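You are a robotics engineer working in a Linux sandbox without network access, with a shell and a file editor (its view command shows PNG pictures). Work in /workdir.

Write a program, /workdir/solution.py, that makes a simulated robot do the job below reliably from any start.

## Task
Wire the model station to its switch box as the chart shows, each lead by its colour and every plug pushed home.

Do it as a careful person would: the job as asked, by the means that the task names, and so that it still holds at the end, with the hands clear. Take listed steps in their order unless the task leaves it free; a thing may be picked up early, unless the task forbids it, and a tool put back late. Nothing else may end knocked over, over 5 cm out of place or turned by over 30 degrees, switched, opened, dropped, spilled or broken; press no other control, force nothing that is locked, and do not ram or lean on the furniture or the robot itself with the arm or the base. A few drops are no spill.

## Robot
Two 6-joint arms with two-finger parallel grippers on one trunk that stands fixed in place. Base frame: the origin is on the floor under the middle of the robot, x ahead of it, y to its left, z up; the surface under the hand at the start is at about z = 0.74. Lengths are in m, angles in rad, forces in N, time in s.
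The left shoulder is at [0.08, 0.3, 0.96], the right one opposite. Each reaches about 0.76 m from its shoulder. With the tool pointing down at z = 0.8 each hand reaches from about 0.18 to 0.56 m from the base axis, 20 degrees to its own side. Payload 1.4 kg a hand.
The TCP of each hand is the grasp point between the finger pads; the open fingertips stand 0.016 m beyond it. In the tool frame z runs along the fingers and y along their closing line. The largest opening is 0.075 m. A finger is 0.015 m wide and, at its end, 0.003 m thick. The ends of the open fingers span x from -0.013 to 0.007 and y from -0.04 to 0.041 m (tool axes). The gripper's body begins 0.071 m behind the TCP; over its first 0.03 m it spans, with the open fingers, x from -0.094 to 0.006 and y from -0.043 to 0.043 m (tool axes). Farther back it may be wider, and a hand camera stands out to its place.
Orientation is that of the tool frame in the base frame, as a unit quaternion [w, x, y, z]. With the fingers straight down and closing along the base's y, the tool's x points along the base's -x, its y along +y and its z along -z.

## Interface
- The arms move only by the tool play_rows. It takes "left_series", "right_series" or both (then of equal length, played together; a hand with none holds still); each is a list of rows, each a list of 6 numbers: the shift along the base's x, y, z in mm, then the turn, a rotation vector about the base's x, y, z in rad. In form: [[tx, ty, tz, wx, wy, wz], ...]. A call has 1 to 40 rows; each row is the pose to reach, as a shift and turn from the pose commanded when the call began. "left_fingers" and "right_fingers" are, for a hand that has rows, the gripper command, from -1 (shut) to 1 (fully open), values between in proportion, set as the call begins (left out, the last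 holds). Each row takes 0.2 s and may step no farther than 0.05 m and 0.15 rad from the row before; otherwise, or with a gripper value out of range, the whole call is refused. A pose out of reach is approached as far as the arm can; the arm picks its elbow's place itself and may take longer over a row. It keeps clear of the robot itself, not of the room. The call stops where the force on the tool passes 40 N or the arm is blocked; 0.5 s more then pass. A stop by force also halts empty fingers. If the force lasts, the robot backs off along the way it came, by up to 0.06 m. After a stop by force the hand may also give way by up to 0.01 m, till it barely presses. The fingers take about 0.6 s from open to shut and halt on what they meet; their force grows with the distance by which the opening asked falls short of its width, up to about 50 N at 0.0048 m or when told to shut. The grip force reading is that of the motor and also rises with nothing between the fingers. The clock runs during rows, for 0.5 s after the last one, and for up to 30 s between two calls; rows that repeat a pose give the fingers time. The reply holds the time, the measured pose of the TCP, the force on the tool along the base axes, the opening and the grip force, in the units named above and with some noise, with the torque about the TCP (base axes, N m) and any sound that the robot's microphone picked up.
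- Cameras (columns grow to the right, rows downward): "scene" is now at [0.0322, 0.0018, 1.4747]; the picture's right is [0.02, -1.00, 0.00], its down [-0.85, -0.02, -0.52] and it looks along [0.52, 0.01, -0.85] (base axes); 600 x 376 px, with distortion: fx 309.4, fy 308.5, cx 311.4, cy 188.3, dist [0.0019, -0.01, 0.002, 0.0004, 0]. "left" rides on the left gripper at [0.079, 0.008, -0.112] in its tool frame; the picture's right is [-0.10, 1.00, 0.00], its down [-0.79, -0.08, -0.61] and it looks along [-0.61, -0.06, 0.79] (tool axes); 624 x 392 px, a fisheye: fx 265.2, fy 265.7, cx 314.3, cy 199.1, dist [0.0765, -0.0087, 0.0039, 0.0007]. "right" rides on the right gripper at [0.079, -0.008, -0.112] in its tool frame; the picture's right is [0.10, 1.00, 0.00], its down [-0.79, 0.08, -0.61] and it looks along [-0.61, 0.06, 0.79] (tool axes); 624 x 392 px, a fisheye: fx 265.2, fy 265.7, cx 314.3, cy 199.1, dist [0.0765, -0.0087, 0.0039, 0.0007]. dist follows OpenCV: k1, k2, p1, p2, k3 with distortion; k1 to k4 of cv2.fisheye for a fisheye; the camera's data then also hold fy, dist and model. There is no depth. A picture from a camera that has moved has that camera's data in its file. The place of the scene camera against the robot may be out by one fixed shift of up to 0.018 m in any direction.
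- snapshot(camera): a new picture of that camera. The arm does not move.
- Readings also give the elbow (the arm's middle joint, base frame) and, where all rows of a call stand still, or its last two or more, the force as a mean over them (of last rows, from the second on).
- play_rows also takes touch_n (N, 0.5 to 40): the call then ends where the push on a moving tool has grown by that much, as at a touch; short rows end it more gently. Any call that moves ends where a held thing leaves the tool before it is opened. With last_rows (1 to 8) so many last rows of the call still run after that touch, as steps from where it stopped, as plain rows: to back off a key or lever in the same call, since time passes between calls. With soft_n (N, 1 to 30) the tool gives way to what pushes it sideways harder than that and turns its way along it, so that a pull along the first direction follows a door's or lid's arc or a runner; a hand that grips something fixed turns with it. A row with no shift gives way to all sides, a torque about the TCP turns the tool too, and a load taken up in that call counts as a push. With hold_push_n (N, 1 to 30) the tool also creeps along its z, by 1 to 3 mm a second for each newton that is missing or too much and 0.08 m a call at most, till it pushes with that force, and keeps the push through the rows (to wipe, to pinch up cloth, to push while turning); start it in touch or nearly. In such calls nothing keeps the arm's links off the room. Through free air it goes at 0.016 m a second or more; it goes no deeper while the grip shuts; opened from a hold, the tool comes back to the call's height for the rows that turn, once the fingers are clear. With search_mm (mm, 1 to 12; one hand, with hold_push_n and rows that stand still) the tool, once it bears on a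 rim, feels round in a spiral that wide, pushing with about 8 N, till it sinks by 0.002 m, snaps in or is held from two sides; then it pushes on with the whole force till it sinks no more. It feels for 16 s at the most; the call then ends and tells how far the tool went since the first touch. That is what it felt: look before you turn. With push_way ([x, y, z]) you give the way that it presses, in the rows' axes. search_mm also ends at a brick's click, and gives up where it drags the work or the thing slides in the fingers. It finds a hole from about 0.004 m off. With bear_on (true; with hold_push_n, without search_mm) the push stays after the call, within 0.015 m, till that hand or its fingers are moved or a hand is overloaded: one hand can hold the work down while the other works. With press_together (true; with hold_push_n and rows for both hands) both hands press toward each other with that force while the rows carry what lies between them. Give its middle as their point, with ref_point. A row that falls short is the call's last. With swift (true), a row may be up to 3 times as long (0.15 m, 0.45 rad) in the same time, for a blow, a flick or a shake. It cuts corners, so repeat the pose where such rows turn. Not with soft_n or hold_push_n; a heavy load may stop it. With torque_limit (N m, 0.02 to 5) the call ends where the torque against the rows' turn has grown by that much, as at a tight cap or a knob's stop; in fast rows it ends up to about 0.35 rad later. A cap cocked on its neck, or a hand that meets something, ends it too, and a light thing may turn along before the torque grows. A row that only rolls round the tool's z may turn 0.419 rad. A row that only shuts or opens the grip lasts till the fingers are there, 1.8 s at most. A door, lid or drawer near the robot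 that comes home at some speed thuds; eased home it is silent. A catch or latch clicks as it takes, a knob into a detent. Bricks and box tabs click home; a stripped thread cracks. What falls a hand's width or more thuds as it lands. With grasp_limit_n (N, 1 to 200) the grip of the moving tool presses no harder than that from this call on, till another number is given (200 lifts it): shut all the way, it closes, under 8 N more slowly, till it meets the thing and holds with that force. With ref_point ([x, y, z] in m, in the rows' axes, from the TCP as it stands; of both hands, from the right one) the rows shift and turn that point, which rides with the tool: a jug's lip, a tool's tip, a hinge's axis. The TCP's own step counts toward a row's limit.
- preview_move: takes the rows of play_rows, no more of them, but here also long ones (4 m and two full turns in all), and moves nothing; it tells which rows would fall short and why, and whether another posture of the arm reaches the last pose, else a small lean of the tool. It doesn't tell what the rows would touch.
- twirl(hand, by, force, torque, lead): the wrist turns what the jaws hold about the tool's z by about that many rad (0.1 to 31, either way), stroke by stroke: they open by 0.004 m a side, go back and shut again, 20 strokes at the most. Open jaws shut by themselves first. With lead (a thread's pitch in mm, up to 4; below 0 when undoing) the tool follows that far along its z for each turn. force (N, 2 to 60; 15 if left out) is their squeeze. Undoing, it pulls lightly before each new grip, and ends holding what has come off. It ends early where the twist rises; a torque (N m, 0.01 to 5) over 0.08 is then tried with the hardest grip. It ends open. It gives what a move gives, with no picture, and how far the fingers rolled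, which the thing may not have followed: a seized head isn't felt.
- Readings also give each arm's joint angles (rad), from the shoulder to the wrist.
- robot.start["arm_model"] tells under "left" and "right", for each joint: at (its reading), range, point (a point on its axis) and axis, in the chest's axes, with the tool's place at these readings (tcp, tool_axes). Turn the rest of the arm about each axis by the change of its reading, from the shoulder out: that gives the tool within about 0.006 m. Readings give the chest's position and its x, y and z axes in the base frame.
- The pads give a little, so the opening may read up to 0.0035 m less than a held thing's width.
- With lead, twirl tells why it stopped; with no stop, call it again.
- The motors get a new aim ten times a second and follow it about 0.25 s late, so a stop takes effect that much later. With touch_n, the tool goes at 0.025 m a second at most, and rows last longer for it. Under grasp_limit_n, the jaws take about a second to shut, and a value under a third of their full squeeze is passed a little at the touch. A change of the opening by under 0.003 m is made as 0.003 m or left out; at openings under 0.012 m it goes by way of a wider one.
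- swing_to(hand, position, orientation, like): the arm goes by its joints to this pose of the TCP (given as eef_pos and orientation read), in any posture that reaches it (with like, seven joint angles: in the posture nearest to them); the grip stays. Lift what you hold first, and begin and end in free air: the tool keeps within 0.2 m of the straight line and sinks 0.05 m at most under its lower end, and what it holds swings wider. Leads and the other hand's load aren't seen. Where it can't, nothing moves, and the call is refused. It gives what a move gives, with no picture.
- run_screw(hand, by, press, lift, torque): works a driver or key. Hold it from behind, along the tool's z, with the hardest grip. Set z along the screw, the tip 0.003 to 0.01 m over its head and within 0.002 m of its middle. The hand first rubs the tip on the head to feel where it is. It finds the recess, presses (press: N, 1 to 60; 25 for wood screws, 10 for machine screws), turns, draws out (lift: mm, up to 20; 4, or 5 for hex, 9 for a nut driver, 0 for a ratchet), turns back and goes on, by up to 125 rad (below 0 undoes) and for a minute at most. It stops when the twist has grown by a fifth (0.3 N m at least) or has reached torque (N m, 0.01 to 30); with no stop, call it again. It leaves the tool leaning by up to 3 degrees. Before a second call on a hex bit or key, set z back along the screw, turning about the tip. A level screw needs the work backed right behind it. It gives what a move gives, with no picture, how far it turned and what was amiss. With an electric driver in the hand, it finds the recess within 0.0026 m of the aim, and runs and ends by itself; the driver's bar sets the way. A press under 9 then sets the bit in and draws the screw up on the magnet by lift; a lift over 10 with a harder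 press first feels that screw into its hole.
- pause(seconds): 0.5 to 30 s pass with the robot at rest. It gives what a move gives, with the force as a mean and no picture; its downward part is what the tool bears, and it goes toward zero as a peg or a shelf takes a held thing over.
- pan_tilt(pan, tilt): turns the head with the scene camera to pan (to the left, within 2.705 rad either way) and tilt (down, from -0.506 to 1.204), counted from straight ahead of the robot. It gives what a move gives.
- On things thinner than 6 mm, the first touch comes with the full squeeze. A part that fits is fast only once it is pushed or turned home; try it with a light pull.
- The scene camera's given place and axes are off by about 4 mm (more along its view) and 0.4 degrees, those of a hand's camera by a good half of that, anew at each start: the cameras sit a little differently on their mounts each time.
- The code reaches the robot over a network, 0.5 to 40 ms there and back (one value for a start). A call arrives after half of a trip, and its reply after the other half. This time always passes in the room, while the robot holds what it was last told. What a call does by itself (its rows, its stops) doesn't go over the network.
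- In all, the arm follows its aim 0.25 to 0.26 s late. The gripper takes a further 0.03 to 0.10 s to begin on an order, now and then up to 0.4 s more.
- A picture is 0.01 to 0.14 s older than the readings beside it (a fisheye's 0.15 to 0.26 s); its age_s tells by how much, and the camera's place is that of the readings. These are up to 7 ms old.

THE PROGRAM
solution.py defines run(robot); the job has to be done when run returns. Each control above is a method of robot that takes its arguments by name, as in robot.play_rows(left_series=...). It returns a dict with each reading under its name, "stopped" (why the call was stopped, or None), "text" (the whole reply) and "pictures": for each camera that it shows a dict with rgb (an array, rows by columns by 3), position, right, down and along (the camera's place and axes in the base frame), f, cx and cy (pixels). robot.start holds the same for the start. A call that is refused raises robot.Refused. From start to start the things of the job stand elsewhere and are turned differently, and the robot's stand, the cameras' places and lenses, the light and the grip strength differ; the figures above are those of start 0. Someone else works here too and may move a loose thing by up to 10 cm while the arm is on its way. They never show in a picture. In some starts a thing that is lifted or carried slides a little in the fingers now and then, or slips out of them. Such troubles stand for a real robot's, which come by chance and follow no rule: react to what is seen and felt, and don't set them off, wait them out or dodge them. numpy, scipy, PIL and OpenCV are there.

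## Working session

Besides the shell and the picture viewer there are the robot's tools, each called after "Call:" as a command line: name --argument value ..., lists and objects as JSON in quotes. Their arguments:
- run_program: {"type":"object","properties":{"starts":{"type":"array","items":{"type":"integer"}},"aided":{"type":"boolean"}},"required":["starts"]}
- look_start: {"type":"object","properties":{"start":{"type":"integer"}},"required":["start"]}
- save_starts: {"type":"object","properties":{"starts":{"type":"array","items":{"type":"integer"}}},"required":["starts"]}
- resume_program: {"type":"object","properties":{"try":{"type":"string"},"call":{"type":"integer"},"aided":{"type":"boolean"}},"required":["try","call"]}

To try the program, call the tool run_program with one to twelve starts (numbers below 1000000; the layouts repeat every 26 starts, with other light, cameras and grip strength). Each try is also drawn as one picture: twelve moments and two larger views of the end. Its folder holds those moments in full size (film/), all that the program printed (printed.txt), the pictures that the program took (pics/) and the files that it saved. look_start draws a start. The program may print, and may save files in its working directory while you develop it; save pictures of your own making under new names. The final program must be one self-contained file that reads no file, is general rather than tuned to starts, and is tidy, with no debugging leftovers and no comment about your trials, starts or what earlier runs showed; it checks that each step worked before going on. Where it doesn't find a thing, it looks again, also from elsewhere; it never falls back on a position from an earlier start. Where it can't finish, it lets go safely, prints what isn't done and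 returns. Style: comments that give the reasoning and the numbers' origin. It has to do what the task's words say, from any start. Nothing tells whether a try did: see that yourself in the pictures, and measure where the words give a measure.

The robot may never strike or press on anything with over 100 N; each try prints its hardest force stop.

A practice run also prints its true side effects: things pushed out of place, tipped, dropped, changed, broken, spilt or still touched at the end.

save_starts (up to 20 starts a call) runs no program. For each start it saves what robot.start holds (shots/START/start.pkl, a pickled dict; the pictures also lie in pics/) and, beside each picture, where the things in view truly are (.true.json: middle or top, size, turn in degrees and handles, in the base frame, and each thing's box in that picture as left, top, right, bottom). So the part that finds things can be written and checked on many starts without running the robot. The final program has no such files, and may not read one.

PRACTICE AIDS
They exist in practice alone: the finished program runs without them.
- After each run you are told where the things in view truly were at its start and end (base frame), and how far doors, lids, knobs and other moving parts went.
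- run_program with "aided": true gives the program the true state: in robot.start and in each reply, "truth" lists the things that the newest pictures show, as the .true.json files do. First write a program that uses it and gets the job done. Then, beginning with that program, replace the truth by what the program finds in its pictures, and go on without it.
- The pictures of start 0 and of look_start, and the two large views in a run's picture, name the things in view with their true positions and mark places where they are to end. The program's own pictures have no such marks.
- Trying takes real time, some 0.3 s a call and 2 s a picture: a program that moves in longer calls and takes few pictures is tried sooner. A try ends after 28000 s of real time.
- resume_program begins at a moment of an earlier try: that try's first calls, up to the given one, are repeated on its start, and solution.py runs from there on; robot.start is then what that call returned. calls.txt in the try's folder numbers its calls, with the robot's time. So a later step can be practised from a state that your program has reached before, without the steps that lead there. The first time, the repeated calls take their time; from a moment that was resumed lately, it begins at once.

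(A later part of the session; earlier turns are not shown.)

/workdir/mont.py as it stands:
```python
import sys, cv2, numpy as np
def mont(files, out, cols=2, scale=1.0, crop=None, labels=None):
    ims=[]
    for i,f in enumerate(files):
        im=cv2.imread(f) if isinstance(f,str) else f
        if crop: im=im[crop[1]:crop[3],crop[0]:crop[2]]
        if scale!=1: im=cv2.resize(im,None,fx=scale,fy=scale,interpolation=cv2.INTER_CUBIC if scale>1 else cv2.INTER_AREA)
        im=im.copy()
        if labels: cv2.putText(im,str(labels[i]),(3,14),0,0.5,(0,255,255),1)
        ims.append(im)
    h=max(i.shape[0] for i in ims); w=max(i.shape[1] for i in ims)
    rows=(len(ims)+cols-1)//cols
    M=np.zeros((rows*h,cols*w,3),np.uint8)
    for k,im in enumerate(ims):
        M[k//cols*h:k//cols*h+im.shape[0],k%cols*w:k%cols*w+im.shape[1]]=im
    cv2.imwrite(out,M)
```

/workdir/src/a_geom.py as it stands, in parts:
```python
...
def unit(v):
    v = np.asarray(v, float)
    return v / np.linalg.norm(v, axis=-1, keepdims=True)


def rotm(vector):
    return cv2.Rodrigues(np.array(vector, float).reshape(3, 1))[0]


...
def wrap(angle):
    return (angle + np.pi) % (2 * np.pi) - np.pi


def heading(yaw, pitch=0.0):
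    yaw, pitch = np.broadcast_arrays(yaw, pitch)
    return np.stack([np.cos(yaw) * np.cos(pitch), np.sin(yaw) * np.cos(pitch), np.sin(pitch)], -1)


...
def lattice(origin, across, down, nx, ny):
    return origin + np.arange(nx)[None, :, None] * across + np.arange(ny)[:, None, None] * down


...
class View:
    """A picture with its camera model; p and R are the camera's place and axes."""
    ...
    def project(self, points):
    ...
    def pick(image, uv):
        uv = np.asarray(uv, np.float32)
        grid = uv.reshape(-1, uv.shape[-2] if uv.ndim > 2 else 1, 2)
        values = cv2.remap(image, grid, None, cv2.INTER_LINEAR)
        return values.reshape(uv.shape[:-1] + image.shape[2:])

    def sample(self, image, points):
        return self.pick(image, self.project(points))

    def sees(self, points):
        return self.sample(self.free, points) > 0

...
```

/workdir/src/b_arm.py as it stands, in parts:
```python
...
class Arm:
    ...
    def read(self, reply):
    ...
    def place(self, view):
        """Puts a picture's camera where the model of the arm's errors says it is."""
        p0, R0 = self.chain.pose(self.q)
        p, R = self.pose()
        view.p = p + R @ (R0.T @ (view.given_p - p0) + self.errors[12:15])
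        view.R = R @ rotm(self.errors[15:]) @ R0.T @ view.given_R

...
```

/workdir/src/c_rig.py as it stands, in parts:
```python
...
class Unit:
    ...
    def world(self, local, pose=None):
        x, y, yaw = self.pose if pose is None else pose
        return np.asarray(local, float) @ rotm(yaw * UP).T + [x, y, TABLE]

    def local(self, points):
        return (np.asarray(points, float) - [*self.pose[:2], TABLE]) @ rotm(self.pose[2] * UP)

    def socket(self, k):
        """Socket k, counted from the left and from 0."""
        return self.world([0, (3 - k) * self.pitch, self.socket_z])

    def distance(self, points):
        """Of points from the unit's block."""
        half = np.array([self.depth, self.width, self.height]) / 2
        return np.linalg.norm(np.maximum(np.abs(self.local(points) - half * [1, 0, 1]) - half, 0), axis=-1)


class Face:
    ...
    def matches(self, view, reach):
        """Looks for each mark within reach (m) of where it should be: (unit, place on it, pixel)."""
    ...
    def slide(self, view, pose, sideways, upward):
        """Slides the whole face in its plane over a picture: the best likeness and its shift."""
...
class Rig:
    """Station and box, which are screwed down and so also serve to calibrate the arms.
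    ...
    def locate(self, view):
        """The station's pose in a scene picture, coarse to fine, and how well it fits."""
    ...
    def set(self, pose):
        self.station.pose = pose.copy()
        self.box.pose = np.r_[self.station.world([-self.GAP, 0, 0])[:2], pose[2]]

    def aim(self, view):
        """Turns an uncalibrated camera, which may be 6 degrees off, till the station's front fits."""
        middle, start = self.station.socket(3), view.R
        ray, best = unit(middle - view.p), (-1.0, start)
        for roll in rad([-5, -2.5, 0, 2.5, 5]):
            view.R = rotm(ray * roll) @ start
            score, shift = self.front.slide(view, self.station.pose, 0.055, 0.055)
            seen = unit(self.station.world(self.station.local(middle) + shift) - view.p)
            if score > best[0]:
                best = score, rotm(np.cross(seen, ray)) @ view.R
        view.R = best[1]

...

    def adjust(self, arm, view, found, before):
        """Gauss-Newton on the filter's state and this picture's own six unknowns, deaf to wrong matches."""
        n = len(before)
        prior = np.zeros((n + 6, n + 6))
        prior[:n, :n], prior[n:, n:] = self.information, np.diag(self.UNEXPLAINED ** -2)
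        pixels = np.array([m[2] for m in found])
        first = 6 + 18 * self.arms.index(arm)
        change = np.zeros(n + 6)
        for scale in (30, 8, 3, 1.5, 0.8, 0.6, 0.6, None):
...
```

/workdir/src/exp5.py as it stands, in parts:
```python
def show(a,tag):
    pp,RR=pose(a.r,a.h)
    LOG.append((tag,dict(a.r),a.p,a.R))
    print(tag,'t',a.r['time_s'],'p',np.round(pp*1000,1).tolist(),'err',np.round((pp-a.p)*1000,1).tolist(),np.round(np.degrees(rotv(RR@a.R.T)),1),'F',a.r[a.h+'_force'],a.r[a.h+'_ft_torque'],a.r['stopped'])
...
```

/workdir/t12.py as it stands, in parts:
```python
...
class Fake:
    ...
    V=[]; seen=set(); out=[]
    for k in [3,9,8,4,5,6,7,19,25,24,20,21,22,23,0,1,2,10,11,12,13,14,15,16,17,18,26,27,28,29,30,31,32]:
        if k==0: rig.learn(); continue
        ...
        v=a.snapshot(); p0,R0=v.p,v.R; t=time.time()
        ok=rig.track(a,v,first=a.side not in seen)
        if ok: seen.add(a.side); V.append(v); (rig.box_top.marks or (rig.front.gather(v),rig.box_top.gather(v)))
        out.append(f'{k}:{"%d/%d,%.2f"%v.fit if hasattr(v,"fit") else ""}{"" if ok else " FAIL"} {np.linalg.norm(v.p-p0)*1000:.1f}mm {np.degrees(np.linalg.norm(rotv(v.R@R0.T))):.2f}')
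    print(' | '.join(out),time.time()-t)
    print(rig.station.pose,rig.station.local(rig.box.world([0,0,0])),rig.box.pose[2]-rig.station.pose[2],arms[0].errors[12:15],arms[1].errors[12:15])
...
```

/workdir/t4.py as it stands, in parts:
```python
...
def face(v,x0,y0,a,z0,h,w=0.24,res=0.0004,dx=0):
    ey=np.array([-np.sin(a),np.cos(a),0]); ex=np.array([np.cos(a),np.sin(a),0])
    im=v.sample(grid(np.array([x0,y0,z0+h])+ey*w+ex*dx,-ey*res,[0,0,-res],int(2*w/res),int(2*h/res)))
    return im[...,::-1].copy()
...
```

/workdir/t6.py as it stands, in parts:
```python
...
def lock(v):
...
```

View /workdir/v/a.png

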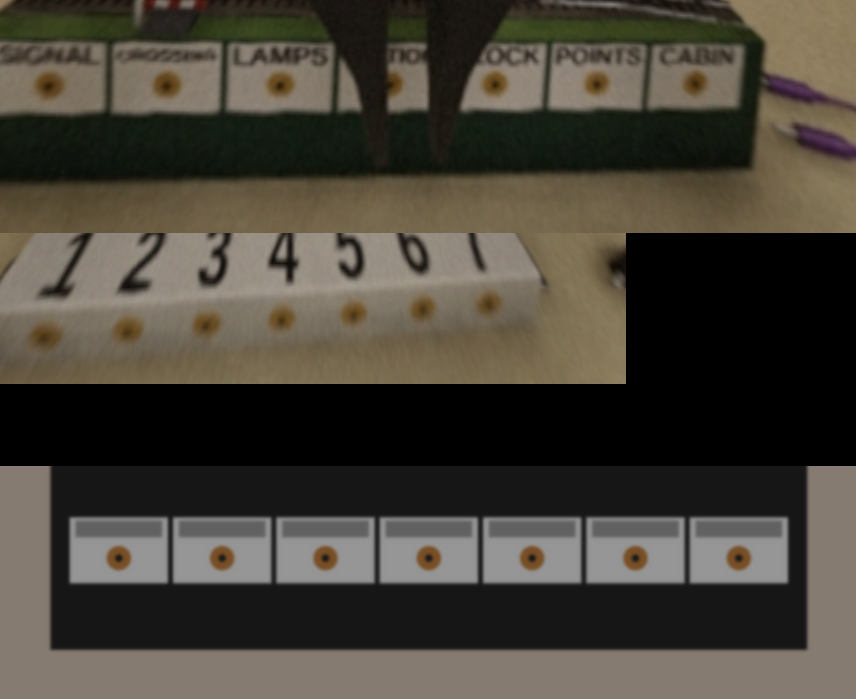

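```bash
cd /workdir; python3 - <<'E'
s=open('src/c_rig.py').read()
a=s.index('    def aim(self, view):'); b=s.index('    def adjust(')
s=s[:a]+'''    def lock(self, arm, view):
        """First contact of an uncalibrated camera, which may be 6 degrees off, with the rig."""
        middle, start = self.station.socket(3), view.R
        ray, guesses = unit(middle - view.p), []
        # The labels repeat, so the best fit may be one label out: keep a guess for each side as well.
        for aside in (-0.04, 0, 0.04):
            pose = np.r_[self.station.world([0, aside, 0])[:2], self.station.pose[2]]
            for roll in rad([-5, -2.5, 0, 2.5, 5]):
                view.R = rotm(ray * roll) @ start
                score, shift = self.front.slide(view, pose, 0.022, 0.055)
                seen = unit(self.station.world(self.station.local(middle) + shift, pose) - view.p)
                guesses.append((score, rotm(np.cross(seen, ray)) @ view.R))
        for _, R in sorted(guesses, key=lambda guess: -guess[0])[:6]:
            view.R = R
            # 18 of the 22 sketched marks fit only if both rows are matched the right way.
            if self.track(arm, view, (0.012, 0.006, 0.003), least=18):
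                return True
        return False

    def track(self, arm, view, reaches=(0.007, 0.003), least=7):
        """Corrects the camera's pose and the filter by the marks in a picture. False if too few fit."""
        before, rest = self.state, arm.rest
        for reach in reaches:
            found = [m for face in (self.front, self.box_front, self.box_top) for m in face.matches(view, reach)]
            if len(found) < 7:
                break
            information, misses = self.adjust(arm, view, found, before)
        else:
            view.fit = (int((misses < 1.2).sum()), len(found), float(np.median(misses)))  # DEV
            if (misses < 1.2).sum() >= max(least, 0.6 * len(found)):
                self.information = information
                return True
        self.state, arm.rest = before, rest
        arm.place(view)
        return False

'''+s[b:]
open('src/c_rig.py','w').write(s)
s=open('t12.py').read()
s=s.replace("rig.track(a,v,first=a.side not in seen)","(rig.track if a.side in seen else rig.lock)(a,v)").replace("[3,9,8,4,5,6,7,19,25,24,","[8,9,3,4,5,6,7,24,25,19,")
s=s.replace("print(' | '.join(out),time.time()-t)","print(' | '.join(out[:2]+out[14:]),time.time()-t)")
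open('t12.py','w').write(s)
E
cat > src/d_plug.py <<'E'

# ---------------------------------------------------------------- plugs

PIN, BODY, CONE, RADIUS = 0.014, 0.024, 0.012, 0.006  # a plug's parts, measured in close pictures
LYING = TABLE + RADIUS
# Each lead's colour as a share of the table's, which cancels the light's and the camera's cast.
COLOURS = {"red": (0.85, 0.27, 0.26), "yellow": (1.11, 1.03, 0.47), "green": (0.40, 0.70, 0.42),
           "blue": (0.35, 0.56, 1.12), "orange": (1.07, 0.67, 0.34), "black": (0.2, 0.2, 0.2),
           "purple": (0.68, 0.42, 1.15)}
CHROMA = np.array([[1, -1, 0], [1, 1, -2]]) / np.sqrt([[2], [6]])


def table_colour(view, rig):
    """The bare table's colour: the commonest one on the top around the box."""
    points = rig.box.world(lattice(np.array([-0.14, -0.45, 0]), np.array([0, 0.006, 0]), np.array([0.006, 0, 0]), 150, 55))
    seen = view.sample(view.rgb, points)[view.sees(points)]
    seen = seen[(seen[:, 0] > 0.6 * np.percentile(seen[:, 0], 80)) & (seen[:, 2] < 0.9 * seen[:, 0])] if len(seen) else seen
    return np.median(seen, 0) if len(seen) > 100 else None


def colour_map(view, colour):
    """How much each pixel looks like a lead of this colour, from 0 to about 1."""
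    if colour not in view.maps:
        rgb = cv2.GaussianBlur(view.rgb, (0, 0), 0.6) / view.table
        chroma, light = rgb @ CHROMA.T, rgb.mean(-1)
        strength = np.linalg.norm(chroma, axis=-1)
        if colour == "black":
            share = np.clip((0.75 - rgb.max(-1)) / 0.5, 0, 1) * np.clip(2 - strength / 0.07, 0, 1)
        else:
            own = CHROMA @ COLOURS[colour]
            off = wrap(np.arctan2(chroma[..., 1], chroma[..., 0]) - np.arctan2(own[1], own[0]))
            # Red, orange and yellow lie 26 degrees of hue apart, blue and purple 35; green stands alone.
            width = rad({"green": 32, "blue": 19, "purple": 19}.get(colour, 14))
            full = np.linalg.norm(own) / (np.mean(COLOURS[colour]) + 0.5)
            share = strength / (light + 0.5) / full
            if colour in ("blue", "purple"):
                share = (share - 0.35) / 0.65  # against the beige table, white is a pale blue
            share = np.clip(share, 0, 1) * np.exp(-(off / width) ** 4)
        view.maps[colour] = share.astype(np.float32)
    return view.maps[colour]


class Plug:
    """nose is the middle of the body's front, axis points along the pin."""

    def __init__(self, nose, axis, score=0.0):
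        self.nose, self.axis, self.score = np.array(nose, float), unit(axis), score

    @property
    def yaw(self):
        return np.arctan2(self.axis[1], self.axis[0])

    def at(self, ahead):
        return self.nose + np.multiply.outer(ahead, self.axis)

    @property
    def middle(self):
        return self.at(-BODY / 2)

    def moved(self, p, R):
        return Plug(R @ self.nose + p, R @ self.axis, self.score)

    def seen_from(self, p, R):
        return Plug(R.T @ (self.nose - p), R.T @ self.axis, self.score)


def outline(view, noses, axes):
    """Points on the outlines of plugs as a camera sees them, the outward directions there, and which show."""
    rays = unit(noses - axes * BODY / 2 - view.p)
    cos = (rays * axes).sum(-1)[:, None]
    side = unit(np.cross(axes, rays))
    ahead = unit(axes - cos * rays)
    cos, sin = np.abs(cos), np.sqrt(1 - cos ** 2)
    # Rows of: place along the axis, radius, angle round the rim (0 is the front's middle).
    rims = np.array([(s, RADIUS, a) for s in np.linspace(-BODY, 0, 6) for a in (90, -90)]
                    + [(0, RADIUS * 1.0, a) for a in (-65, -45, -28, -10, 10, 28, 45, 65)]
                    + [(-BODY, RADIUS, a) for a in (115, -115, 135, -135, 152, -152)]
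                    + [(-BODY - f * CONE, 0.004 - 0.002 * f, a) for f in (0.35, 0.6, 0.85) for a in (90, -90)])
    along, radius, angle = rims[:, 0], rims[:, 1], rad(rims[:, 2])
    across, forward = radius * np.sin(angle), radius * np.cos(angle) * cos
    points = (noses[:, None] + along[:, None] * axes[:, None] + across[:, None] * side[:, None]
              + forward[..., None] * ahead[:, None])
    square = np.abs(np.cos(angle)) < 0.01
    out = unit((np.where(square, 1, cos + 0.15) * np.sin(angle))[..., None] * side[:, None]
               + np.cos(angle)[:, None] * ahead[:, None])
    # The cone hides the middle of the rear rim, unless the rim hides the cone.
    behind = (-BODY - along) * sin - forward
    shows = np.where(along < -BODY, behind > RADIUS * cos * 0.9,
                     (along > -BODY) | square | (np.abs(across) > 0.0042) | (RADIUS * cos > 0.6 * CONE * sin))
    return points, out, shows


def outline_scores(view, colour, noses, axes, blur, shows=None):
    """How well each pose has the colour just inside its outline and not just outside it."""
    share = colour_map(view, colour)
    points, out, showing = outline(view, noses, axes)
    step = np.minimum(blur * np.linalg.norm(noses - view.p, axis=1) / view.f[0], 0.7 * RADIUS)[:, None, None]
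    inner, outer = view.project(points - step * out), view.project(points + step * out)
    counts = (showing if shows is None else shows).astype(float)
    inside, outside = view.pick(share, inner), view.pick(share, outer)
    if colour == "black":  # a finger next to a black plug says nothing either way
        covered = 1 - view.pick(view.free, outer)
        outside = np.where(covered, 0.5 * inside, outside)
        inside = np.where(view.pick(view.free, inner), inside, 0.5 * inside + 0.5 * outside - 0.25 * (1 - covered))
    core = view.sample(share, noses[:, None] + np.linspace(-BODY, 0, 7)[1:-1, None] * axes[:, None]).mean(1)
    return 0.8 * ((inside - outside) * counts).sum(1) / counts.sum(1) + 0.2 * core


def fit_plug(view, colour, guess, search, trust=None):
    """Fits a plug's pose to a picture by sampling poses and closing in on the best ones.

    search and trust are spreads about the guess: along, sideways, up (m), yaw, pitch (rad). The first is where to
    look; the second what is known beforehand, which settles what one picture cannot show, such as the distance.
    """
    random = np.random.default_rng(0)
    search = np.array(search, float)
    trust = search * 4 if trust is None else np.array(trust, float)
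    side = unit(np.cross(UP, guess.axis))
    frame = np.array([guess.axis, side, np.cross(guess.axis, side)])

    def poses(x):
        axes = heading(x[:, 3], x[:, 4]) @ frame
        return guess.middle + x[:, :3] @ frame + axes * BODY / 2, axes

    mean, spread, shows = np.zeros(5), np.diag(search ** 2), None
    for blur, count in ((4, 1500), (3, 600), (2.5, 400), (2, 300)) + ((1.4, 300),) * 5:
        x = np.vstack([mean, mean + random.standard_normal((count, 5)) @ np.linalg.cholesky(spread + 1e-14 * np.eye(5)).T])
        if blur < 2 and shows is None:
            shows = outline(view, *poses(x[:1]))[2].repeat(count + 1, 0)
        scores = outline_scores(view, colour, *poses(x), blur, shows)
        best = x[np.argsort(0.01 * ((x / trust) ** 2).sum(1) - scores)[:24]]
        mean, spread = best.mean(0), 2 * np.cov(best.T) + 0.02 * np.diag(np.diag(spread))
    nose, axis = poses(mean[None])
    return Plug(nose[0], axis[0], float(outline_scores(view, colour, nose, axis, 2.5)[0]))


def spot_plugs(view, colour, corner, size, level=LYING, keep=None):
    """Rough places of plugs that lie at a level within a rectangle, best first."""
    cell, half = 0.002, 14
    points = lattice(np.r_[corner, level], np.array([cell, 0, 0]), np.array([0, cell, 0]), *(np.array(size) / cell).astype(int))
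    share = view.sample(colour_map(view, colour), points)
    share[~view.sees(points)] = 0.4 if colour == "black" else 0
    x, y = np.meshgrid(*[np.arange(-half, half + 1) * cell] * 2)
    yaws = rad(np.arange(0, 180, 15))
    fits = []
    for yaw in yaws:
        along, across = np.abs(x * np.cos(yaw) + y * np.sin(yaw)), np.abs(y * np.cos(yaw) - x * np.sin(yaw))
        body = (along < BODY / 2) & (across < RADIUS - 0.001)
        flanks = (along < BODY / 2 + 0.004) & (across > RADIUS + 0.002) & (across < RADIUS + 0.007)
        ends = (along > BODY / 2 + 0.006) & (along < BODY / 2 + 0.012) & (across < RADIUS + 0.002)
        kernel = body / body.sum() - 0.7 * flanks / flanks.sum() - 0.3 * ends / ends.sum()
        fits.append(cv2.filter2D(share, -1, kernel.astype(np.float32)))
    best = np.max(fits, 0) * view.sees(points) * (1 if keep is None else keep(points))
    peaks = np.argwhere((best > 0.25) & (best == cv2.dilate(best.astype(np.float64), np.ones((9, 9)))))
    plugs = []
    for j, i in sorted(peaks, key=lambda peak: -best[tuple(peak)])[:5]:
        axis = heading(yaws[np.argmax([fit[j, i] for fit in fits])])
        both = [fit_plug(view, colour, Plug(points[j, i] + way * BODY / 2, way), (0.003, 0.002, 1e-4, 0.15, 1e-3))
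                for way in (axis, -axis)]
        plugs.append(max(both, key=lambda plug: plug.score + 0.3 * cord_evidence(view, colour, plug)))
    return sorted(plugs, key=lambda plug: -plug.score)


def cord_evidence(view, colour, plug):
    """Colour behind a plug, where its cone and cord must be, less colour where its bare pin must be."""
    share = colour_map(view, colour)
    beyond = np.linspace(0.006, 0.018, 7)
    return float(view.sample(share, plug.at(-BODY - beyond)).mean() - view.sample(share, plug.at(beyond)).mean())

E
cat > devlib.py <<'E'
def draw_plug(im,view,plug,col=(255,255,255),s=1,off=(0,0)):
    pts,out,sh=outline(view,plug.nose[None],plug.axis[None])
    for uv in view.project(pts[0][sh[0]]): cv2.circle(im,tuple(np.round((uv-off+.5)*s-.5).astype(int)),1,col,-1)
    uv=view.project(plug.at(PIN)); cv2.circle(im,tuple(np.round((uv-off+.5)*s-.5).astype(int)),2,(255,0,255),-1)
def crop_plug(view,plug,s=4,h=40,extra=()):
    c=np.round(view.project(plug.middle)).astype(int)-h
    im=cv2.copyMakeBorder((255*(view.rgb[...,::-1]/255)**.75).astype(np.uint8),400,400,400,400,0)
    c=np.clip(c,-390,[600,380])
    im=cv2.resize(im[c[1]+400:c[1]+400+2*h,c[0]+400:c[0]+400+2*h],None,fx=s,fy=s,interpolation=cv2.INTER_CUBIC)
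    draw_plug(im,view,plug,s=s,off=c)
    for e in extra: cv2.circle(im,tuple(np.round((view.project(e)-c+.5)*s-.5).astype(int)),2,(0,255,255),-1)
    return im[::-1,::-1].copy() if view.fisheye else im
E
python3 t12.py 4 1; cat > t14.py <<'E'
import sys; ss=sys.argv[1:]; sys.argv=['',]
exec(open('t12.py').read().split('for s in map')[0]); exec(open('src/d_plug.py').read()); exec(open('devlib.py').read())
ims=[];lab=[]
for s in range(26):
    st=pickle.load(open(f'shots/{s}/start.pkl','rb'))
    rb=Fake(); rb.start=st; arms=[Arm(rb,'left'),Arm(rb,'right')]; rig=Rig(arms)
    v=View(st['pictures']['scene']); pose,sc=rig.locate(v); rig.set(pose); v.table=table_colour(v,rig)
    T=[t for t in json.load(open(f'shots/{s}/pics/000_scene.true.json'))['things'] if 'plug' in t['name'] and 'box' in t] if (json:=__import__('json')) else 0
    keep=lambda P:(rig.station.distance(P)>0.012)&(rig.box.distance(P)>0.004)&~((P[...,0]>pose[0])&(abs(P[...,1]-pose[1])<0.25))
    o=[];t0=time.time()
    for c in COLOURS:
        P=spot_plugs(v,c,(0.15,-0.65),(0.62,1.3),keep=keep)
        o.append(c[:3]+':'+','.join('%.2f%s'%(p.score,'' if abs(wrap(p.yaw+np.pi/2*np.sign(p.nose[1]-pose[1])))<1.2 else 'F') for p in P))
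        if s in (2,9,20):
            for p in P[:2]: ims.append(crop_plug(v,p,5,14)); lab.append(f'{s}{c[:3]}')
    print(s,'%.2f'%sc,' '.join(o),'%.1f'%(time.time()-t0))
mont(ims,'v/b.png',10,labels=lab)
E
python3 t14.py
```

```text
[ 0.542   0.0024 -0.01  ] 0.9248146414756775 2.3581018447875977
8:11/12,0.12 FAIL 0.0mm 0.00 | 9:12/13,0.14 FAIL 0.0mm 0.00 | 1:24/24,0.24 1.7mm 0.59 | 2:33/33,0.20 1.5mm 0.26 | 10:44/44,0.16 2.3mm 0.28 | 11:16/16,0.33 3.2mm 0.19 | 12: FAIL 0.0mm 0.00 | 13:14/14,0.14 2.2mm 0.34 | 14:28/28,0.20 2.8mm 0.33 | 15:17/17,0.15 1.9mm 0.33 | 16:33/33,0.19 0.4mm 0.07 | 17:25/25,0.18 0.8mm 0.07 | 18:36/36,0.12 0.3mm 0.12 | 26:44/44,0.18 0.8mm 0.30 | 27:17/17,0.27 1.4mm 0.31 | 28: FAIL 0.0mm 0.00 | 29:16/16,0.12 0.4mm 0.13 | 30:28/28,0.13 1.0mm 0.22 | 31:20/20,0.16 1.1mm 0.12 | 32:35/35,0.12 0.5mm 0.16 0.10582470893859863
[0.5303 0.0014 0.0058] [-0.1053  0.      0.    ] -0.0001515282956199215 [-0.004   0.0011  0.0034] [ 0.001  -0.0013 -0.002 ]
[ 0.53   -0.0048  0.    ] 0.9292191863059998 2.5175583362579346
8:21/21,0.38 3.5mm 1.40 | 9:22/22,0.41 1.1mm 0.23 | 1:20/21,0.26 1.1mm 0.29 | 2:31/31,0.15 0.7mm 0.25 | 10:46/46,0.18 1.0mm 0.34 | 11:14/14,0.27 1.1mm 0.34 | 12: FAIL 0.0mm 0.00 | 13:12/12,0.12 1.0mm 0.20 | 14:27/27,0.20 1.0mm 0.18 | 15:17/17,0.17 1.0mm 0.16 | 16:31/31,0.16 0.4mm 0.16 | 17:15/15,0.14 1.4mm 0.39 | 18:33/33,0.13 0.4mm 0.15 | 26:47/47,0.17 0.7mm 0.36 | 27:9/9,0.20 1.0mm 0.18 | 28: FAIL 0.0mm 0.00 | 29:10/10,0.08 0.9mm 0.23 | 30:24/24,0.15 1.2mm 0.19 | 31:18/18,0.22 1.4mm 0.16 | 32:32/32,0.11 0.3mm 0.09 0.0984489917755127
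[ 0.5161 -0.0049 -0.0123] [-0.1052  0.0001  0.    ] -1.239740866421958e-05 [ 0.0025 -0.0001 -0.0009] [ 0.0033 -0.0004 -0.0016]
0 0.67 red:0.66,0.65,0.24F yel:0.69,0.69,0.25F gre:0.63,0.63,0.37F blu:0.40,0.35 ora:0.52,0.38,0.31F,0.28F,0.26F bla:0.81F,0.80,0.73F,0.73F,0.72 pur: 2.6
1 0.93 red:0.65,0.62,0.31F yel:0.67,0.66 gre:0.60,0.58,0.33F blu:0.48,0.44F ora:0.70,0.67,0.32F,0.28F bla:0.74,0.73,0.71,0.52F,0.48F pur:0.25 2.5
2 0.91 red:0.86,0.85 yel:0.85,0.79,0.42F gre:0.75,0.73,0.40F,0.32F blu:0.58,0.48 ora:0.79,0.75,0.35,0.33,0.32F bla:0.85,0.77F,0.75F,0.72,0.71F pur:0.32 2.6
3 0.86 red:0.68,0.67 yel:0.70,0.67 gre:0.66,0.64 blu:0.44,0.41 ora:0.73,0.70,0.34F bla:0.79,0.74,0.65F,0.59F,0.58F pur: 2.0
4 0.92 red:0.72,0.71 yel:0.75,0.72,0.28,0.27F gre:0.64,0.64 blu:0.43,0.42 ora:0.77,0.74,0.31F,0.30F,0.29F bla:0.89,0.82,0.81F,0.65F,0.55F pur: 2.6
5 0.79 red:0.78,0.70,0.27 yel:0.74,0.73,0.40F,0.32F gre:0.62,0.59,0.33F blu:0.53,0.50 ora:0.69,0.68,0.46,0.28F bla:0.78F,0.73F,0.68F,0.67F,0.59F pur: 2.7
6 0.73 red:0.66,0.62 yel:0.70,0.69 gre:0.64,0.60 blu:0.44,0.41 ora:0.67,0.66,0.33F bla:0.77F,0.75F,0.72F,0.68,0.64F pur: 2.0
7 0.67 red:0.72,0.72 yel:0.45,0.34F gre:0.58,0.56 blu:0.24 ora:0.72,0.71,0.31F,0.31F,0.29F bla:0.84,0.79,0.69F,0.67F,0.58F pur: 2.3
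8 0.89 red:0.65,0.44 yel:0.72,0.71 gre:0.65,0.60,0.28F blu:0.46,0.41 ora:0.53 bla:0.92,0.88,0.79F,0.59F,0.56F pur: 2.2
9 0.93 red:0.68,0.63 yel:0.69,0.68 gre:0.56,0.54,0.29F blu:0.28 ora:0.61,0.59,0.25F bla:0.74,0.74,0.71F,0.71,0.56F pur: 2.3
10 0.91 red:0.65,0.60 yel:0.72,0.68 gre:0.57,0.55,0.34F blu:0.42,0.37 ora:0.68,0.64,0.27F bla:0.82,0.76,0.73,0.70F,0.47F pur:0.24 2.5
11 0.92 red:0.67,0.64 yel:0.74,0.69,0.26F gre:0.62,0.58,0.33F blu:0.52,0.49 ora:0.66,0.64,0.29F,0.29F,0.28F bla:0.79,0.79F,0.74F,0.72,0.52F pur: 2.5
12 0.51 red:0.74,0.67 yel:0.80,0.78 gre:0.70,0.27 blu:0.25 ora:0.64,0.60,0.36F bla:0.87,0.86,0.73F,0.62,0.54F pur: 2.3
13 0.87 red:0.64,0.64 yel:0.63,0.58 gre:0.49,0.48,0.31F blu:0.33,0.33 ora:0.61,0.57,0.39F,0.33F,0.33 bla:0.81,0.77,0.73F,0.73,0.51 pur: 2.5
14 0.86 red:0.73,0.73 yel:0.72,0.71,0.25F gre:0.79,0.76,0.30F blu:0.73,0.52 ora:0.68,0.57,0.40,0.40F bla:0.86F,0.85,0.77F,0.72F,0.52 pur:0.29 2.5
15 0.94 red:0.64,0.63 yel:0.63,0.62 gre:0.56,0.55,0.29F,0.28F blu:0.49,0.46 ora:0.59,0.56 bla:0.82,0.81,0.77,0.73F,0.73F pur: 2.3
16 0.90 red:0.56,0.48 yel:0.54,0.54 gre:0.47,0.45,0.33F blu: ora:0.66,0.34 bla:0.86,0.82,0.72F,0.56F,0.52F pur: 2.2
17 0.83 red:0.61,0.56F yel:0.66,0.64 gre:0.54,0.52 blu:0.35,0.27 ora:0.64,0.63,0.38F,0.28 bla:0.70F,0.68F,0.68,0.67F,0.66 pur: 2.4
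18 0.92 red:0.63,0.63 yel:0.66,0.62 gre:0.60,0.55 blu:0.27,0.25 ora:0.59,0.56 bla:0.77,0.77F,0.67,0.67F,0.48F pur: 2.2
19 0.90 red:0.75,0.57 yel:0.74,0.71,0.28F gre:0.68,0.66,0.30F blu:0.53,0.51 ora:0.81,0.79 bla:0.96,0.96,0.76F,0.75F,0.75F pur: 2.4
20 0.86 red:0.75,0.75 yel:0.54,0.44 gre:0.58,0.56 blu:0.53,0.30 ora:0.64,0.61,0.34F,0.30F bla:0.80F,0.78,0.76,0.74,0.69F pur: 2.5
21 0.92 red:0.85,0.83 yel:0.76,0.71,0.62F,0.36F,0.29 gre:0.71,0.69,0.38F blu:0.59,0.52 ora:0.78,0.77,0.36,0.34F,0.29 bla:0.94,0.93,0.75F,0.73F,0.61F pur:0.27F,0.26 2.9
22 0.90 red:0.62,0.62 yel:0.57,0.56 gre:0.56,0.54,0.32F,0.29F,0.29F blu:0.31,0.31 ora:0.57,0.56,0.30F bla:0.76F,0.75,0.74F,0.72F,0.65 pur: 2.5
23 0.94 red:0.58,0.57 yel:0.56,0.55 gre:0.45,0.40 blu: ora:0.62,0.61 bla:0.72,0.72F,0.69,0.65,0.50F pur: 2.1
24 0.94 red:0.55,0.53 yel:0.56,0.55 gre:0.47,0.45 blu:0.25,0.24 ora:0.54,0.53 bla:0.74,0.73F,0.70,0.70F,0.68F pur: 2.2
25 0.90 red:0.58,0.54 yel:0.71,0.67 gre:0.50,0.48 blu: ora:0.61,0.60,0.28F bla:0.73F,0.71F,0.70F,0.66,0.59 pur: 2.2
```

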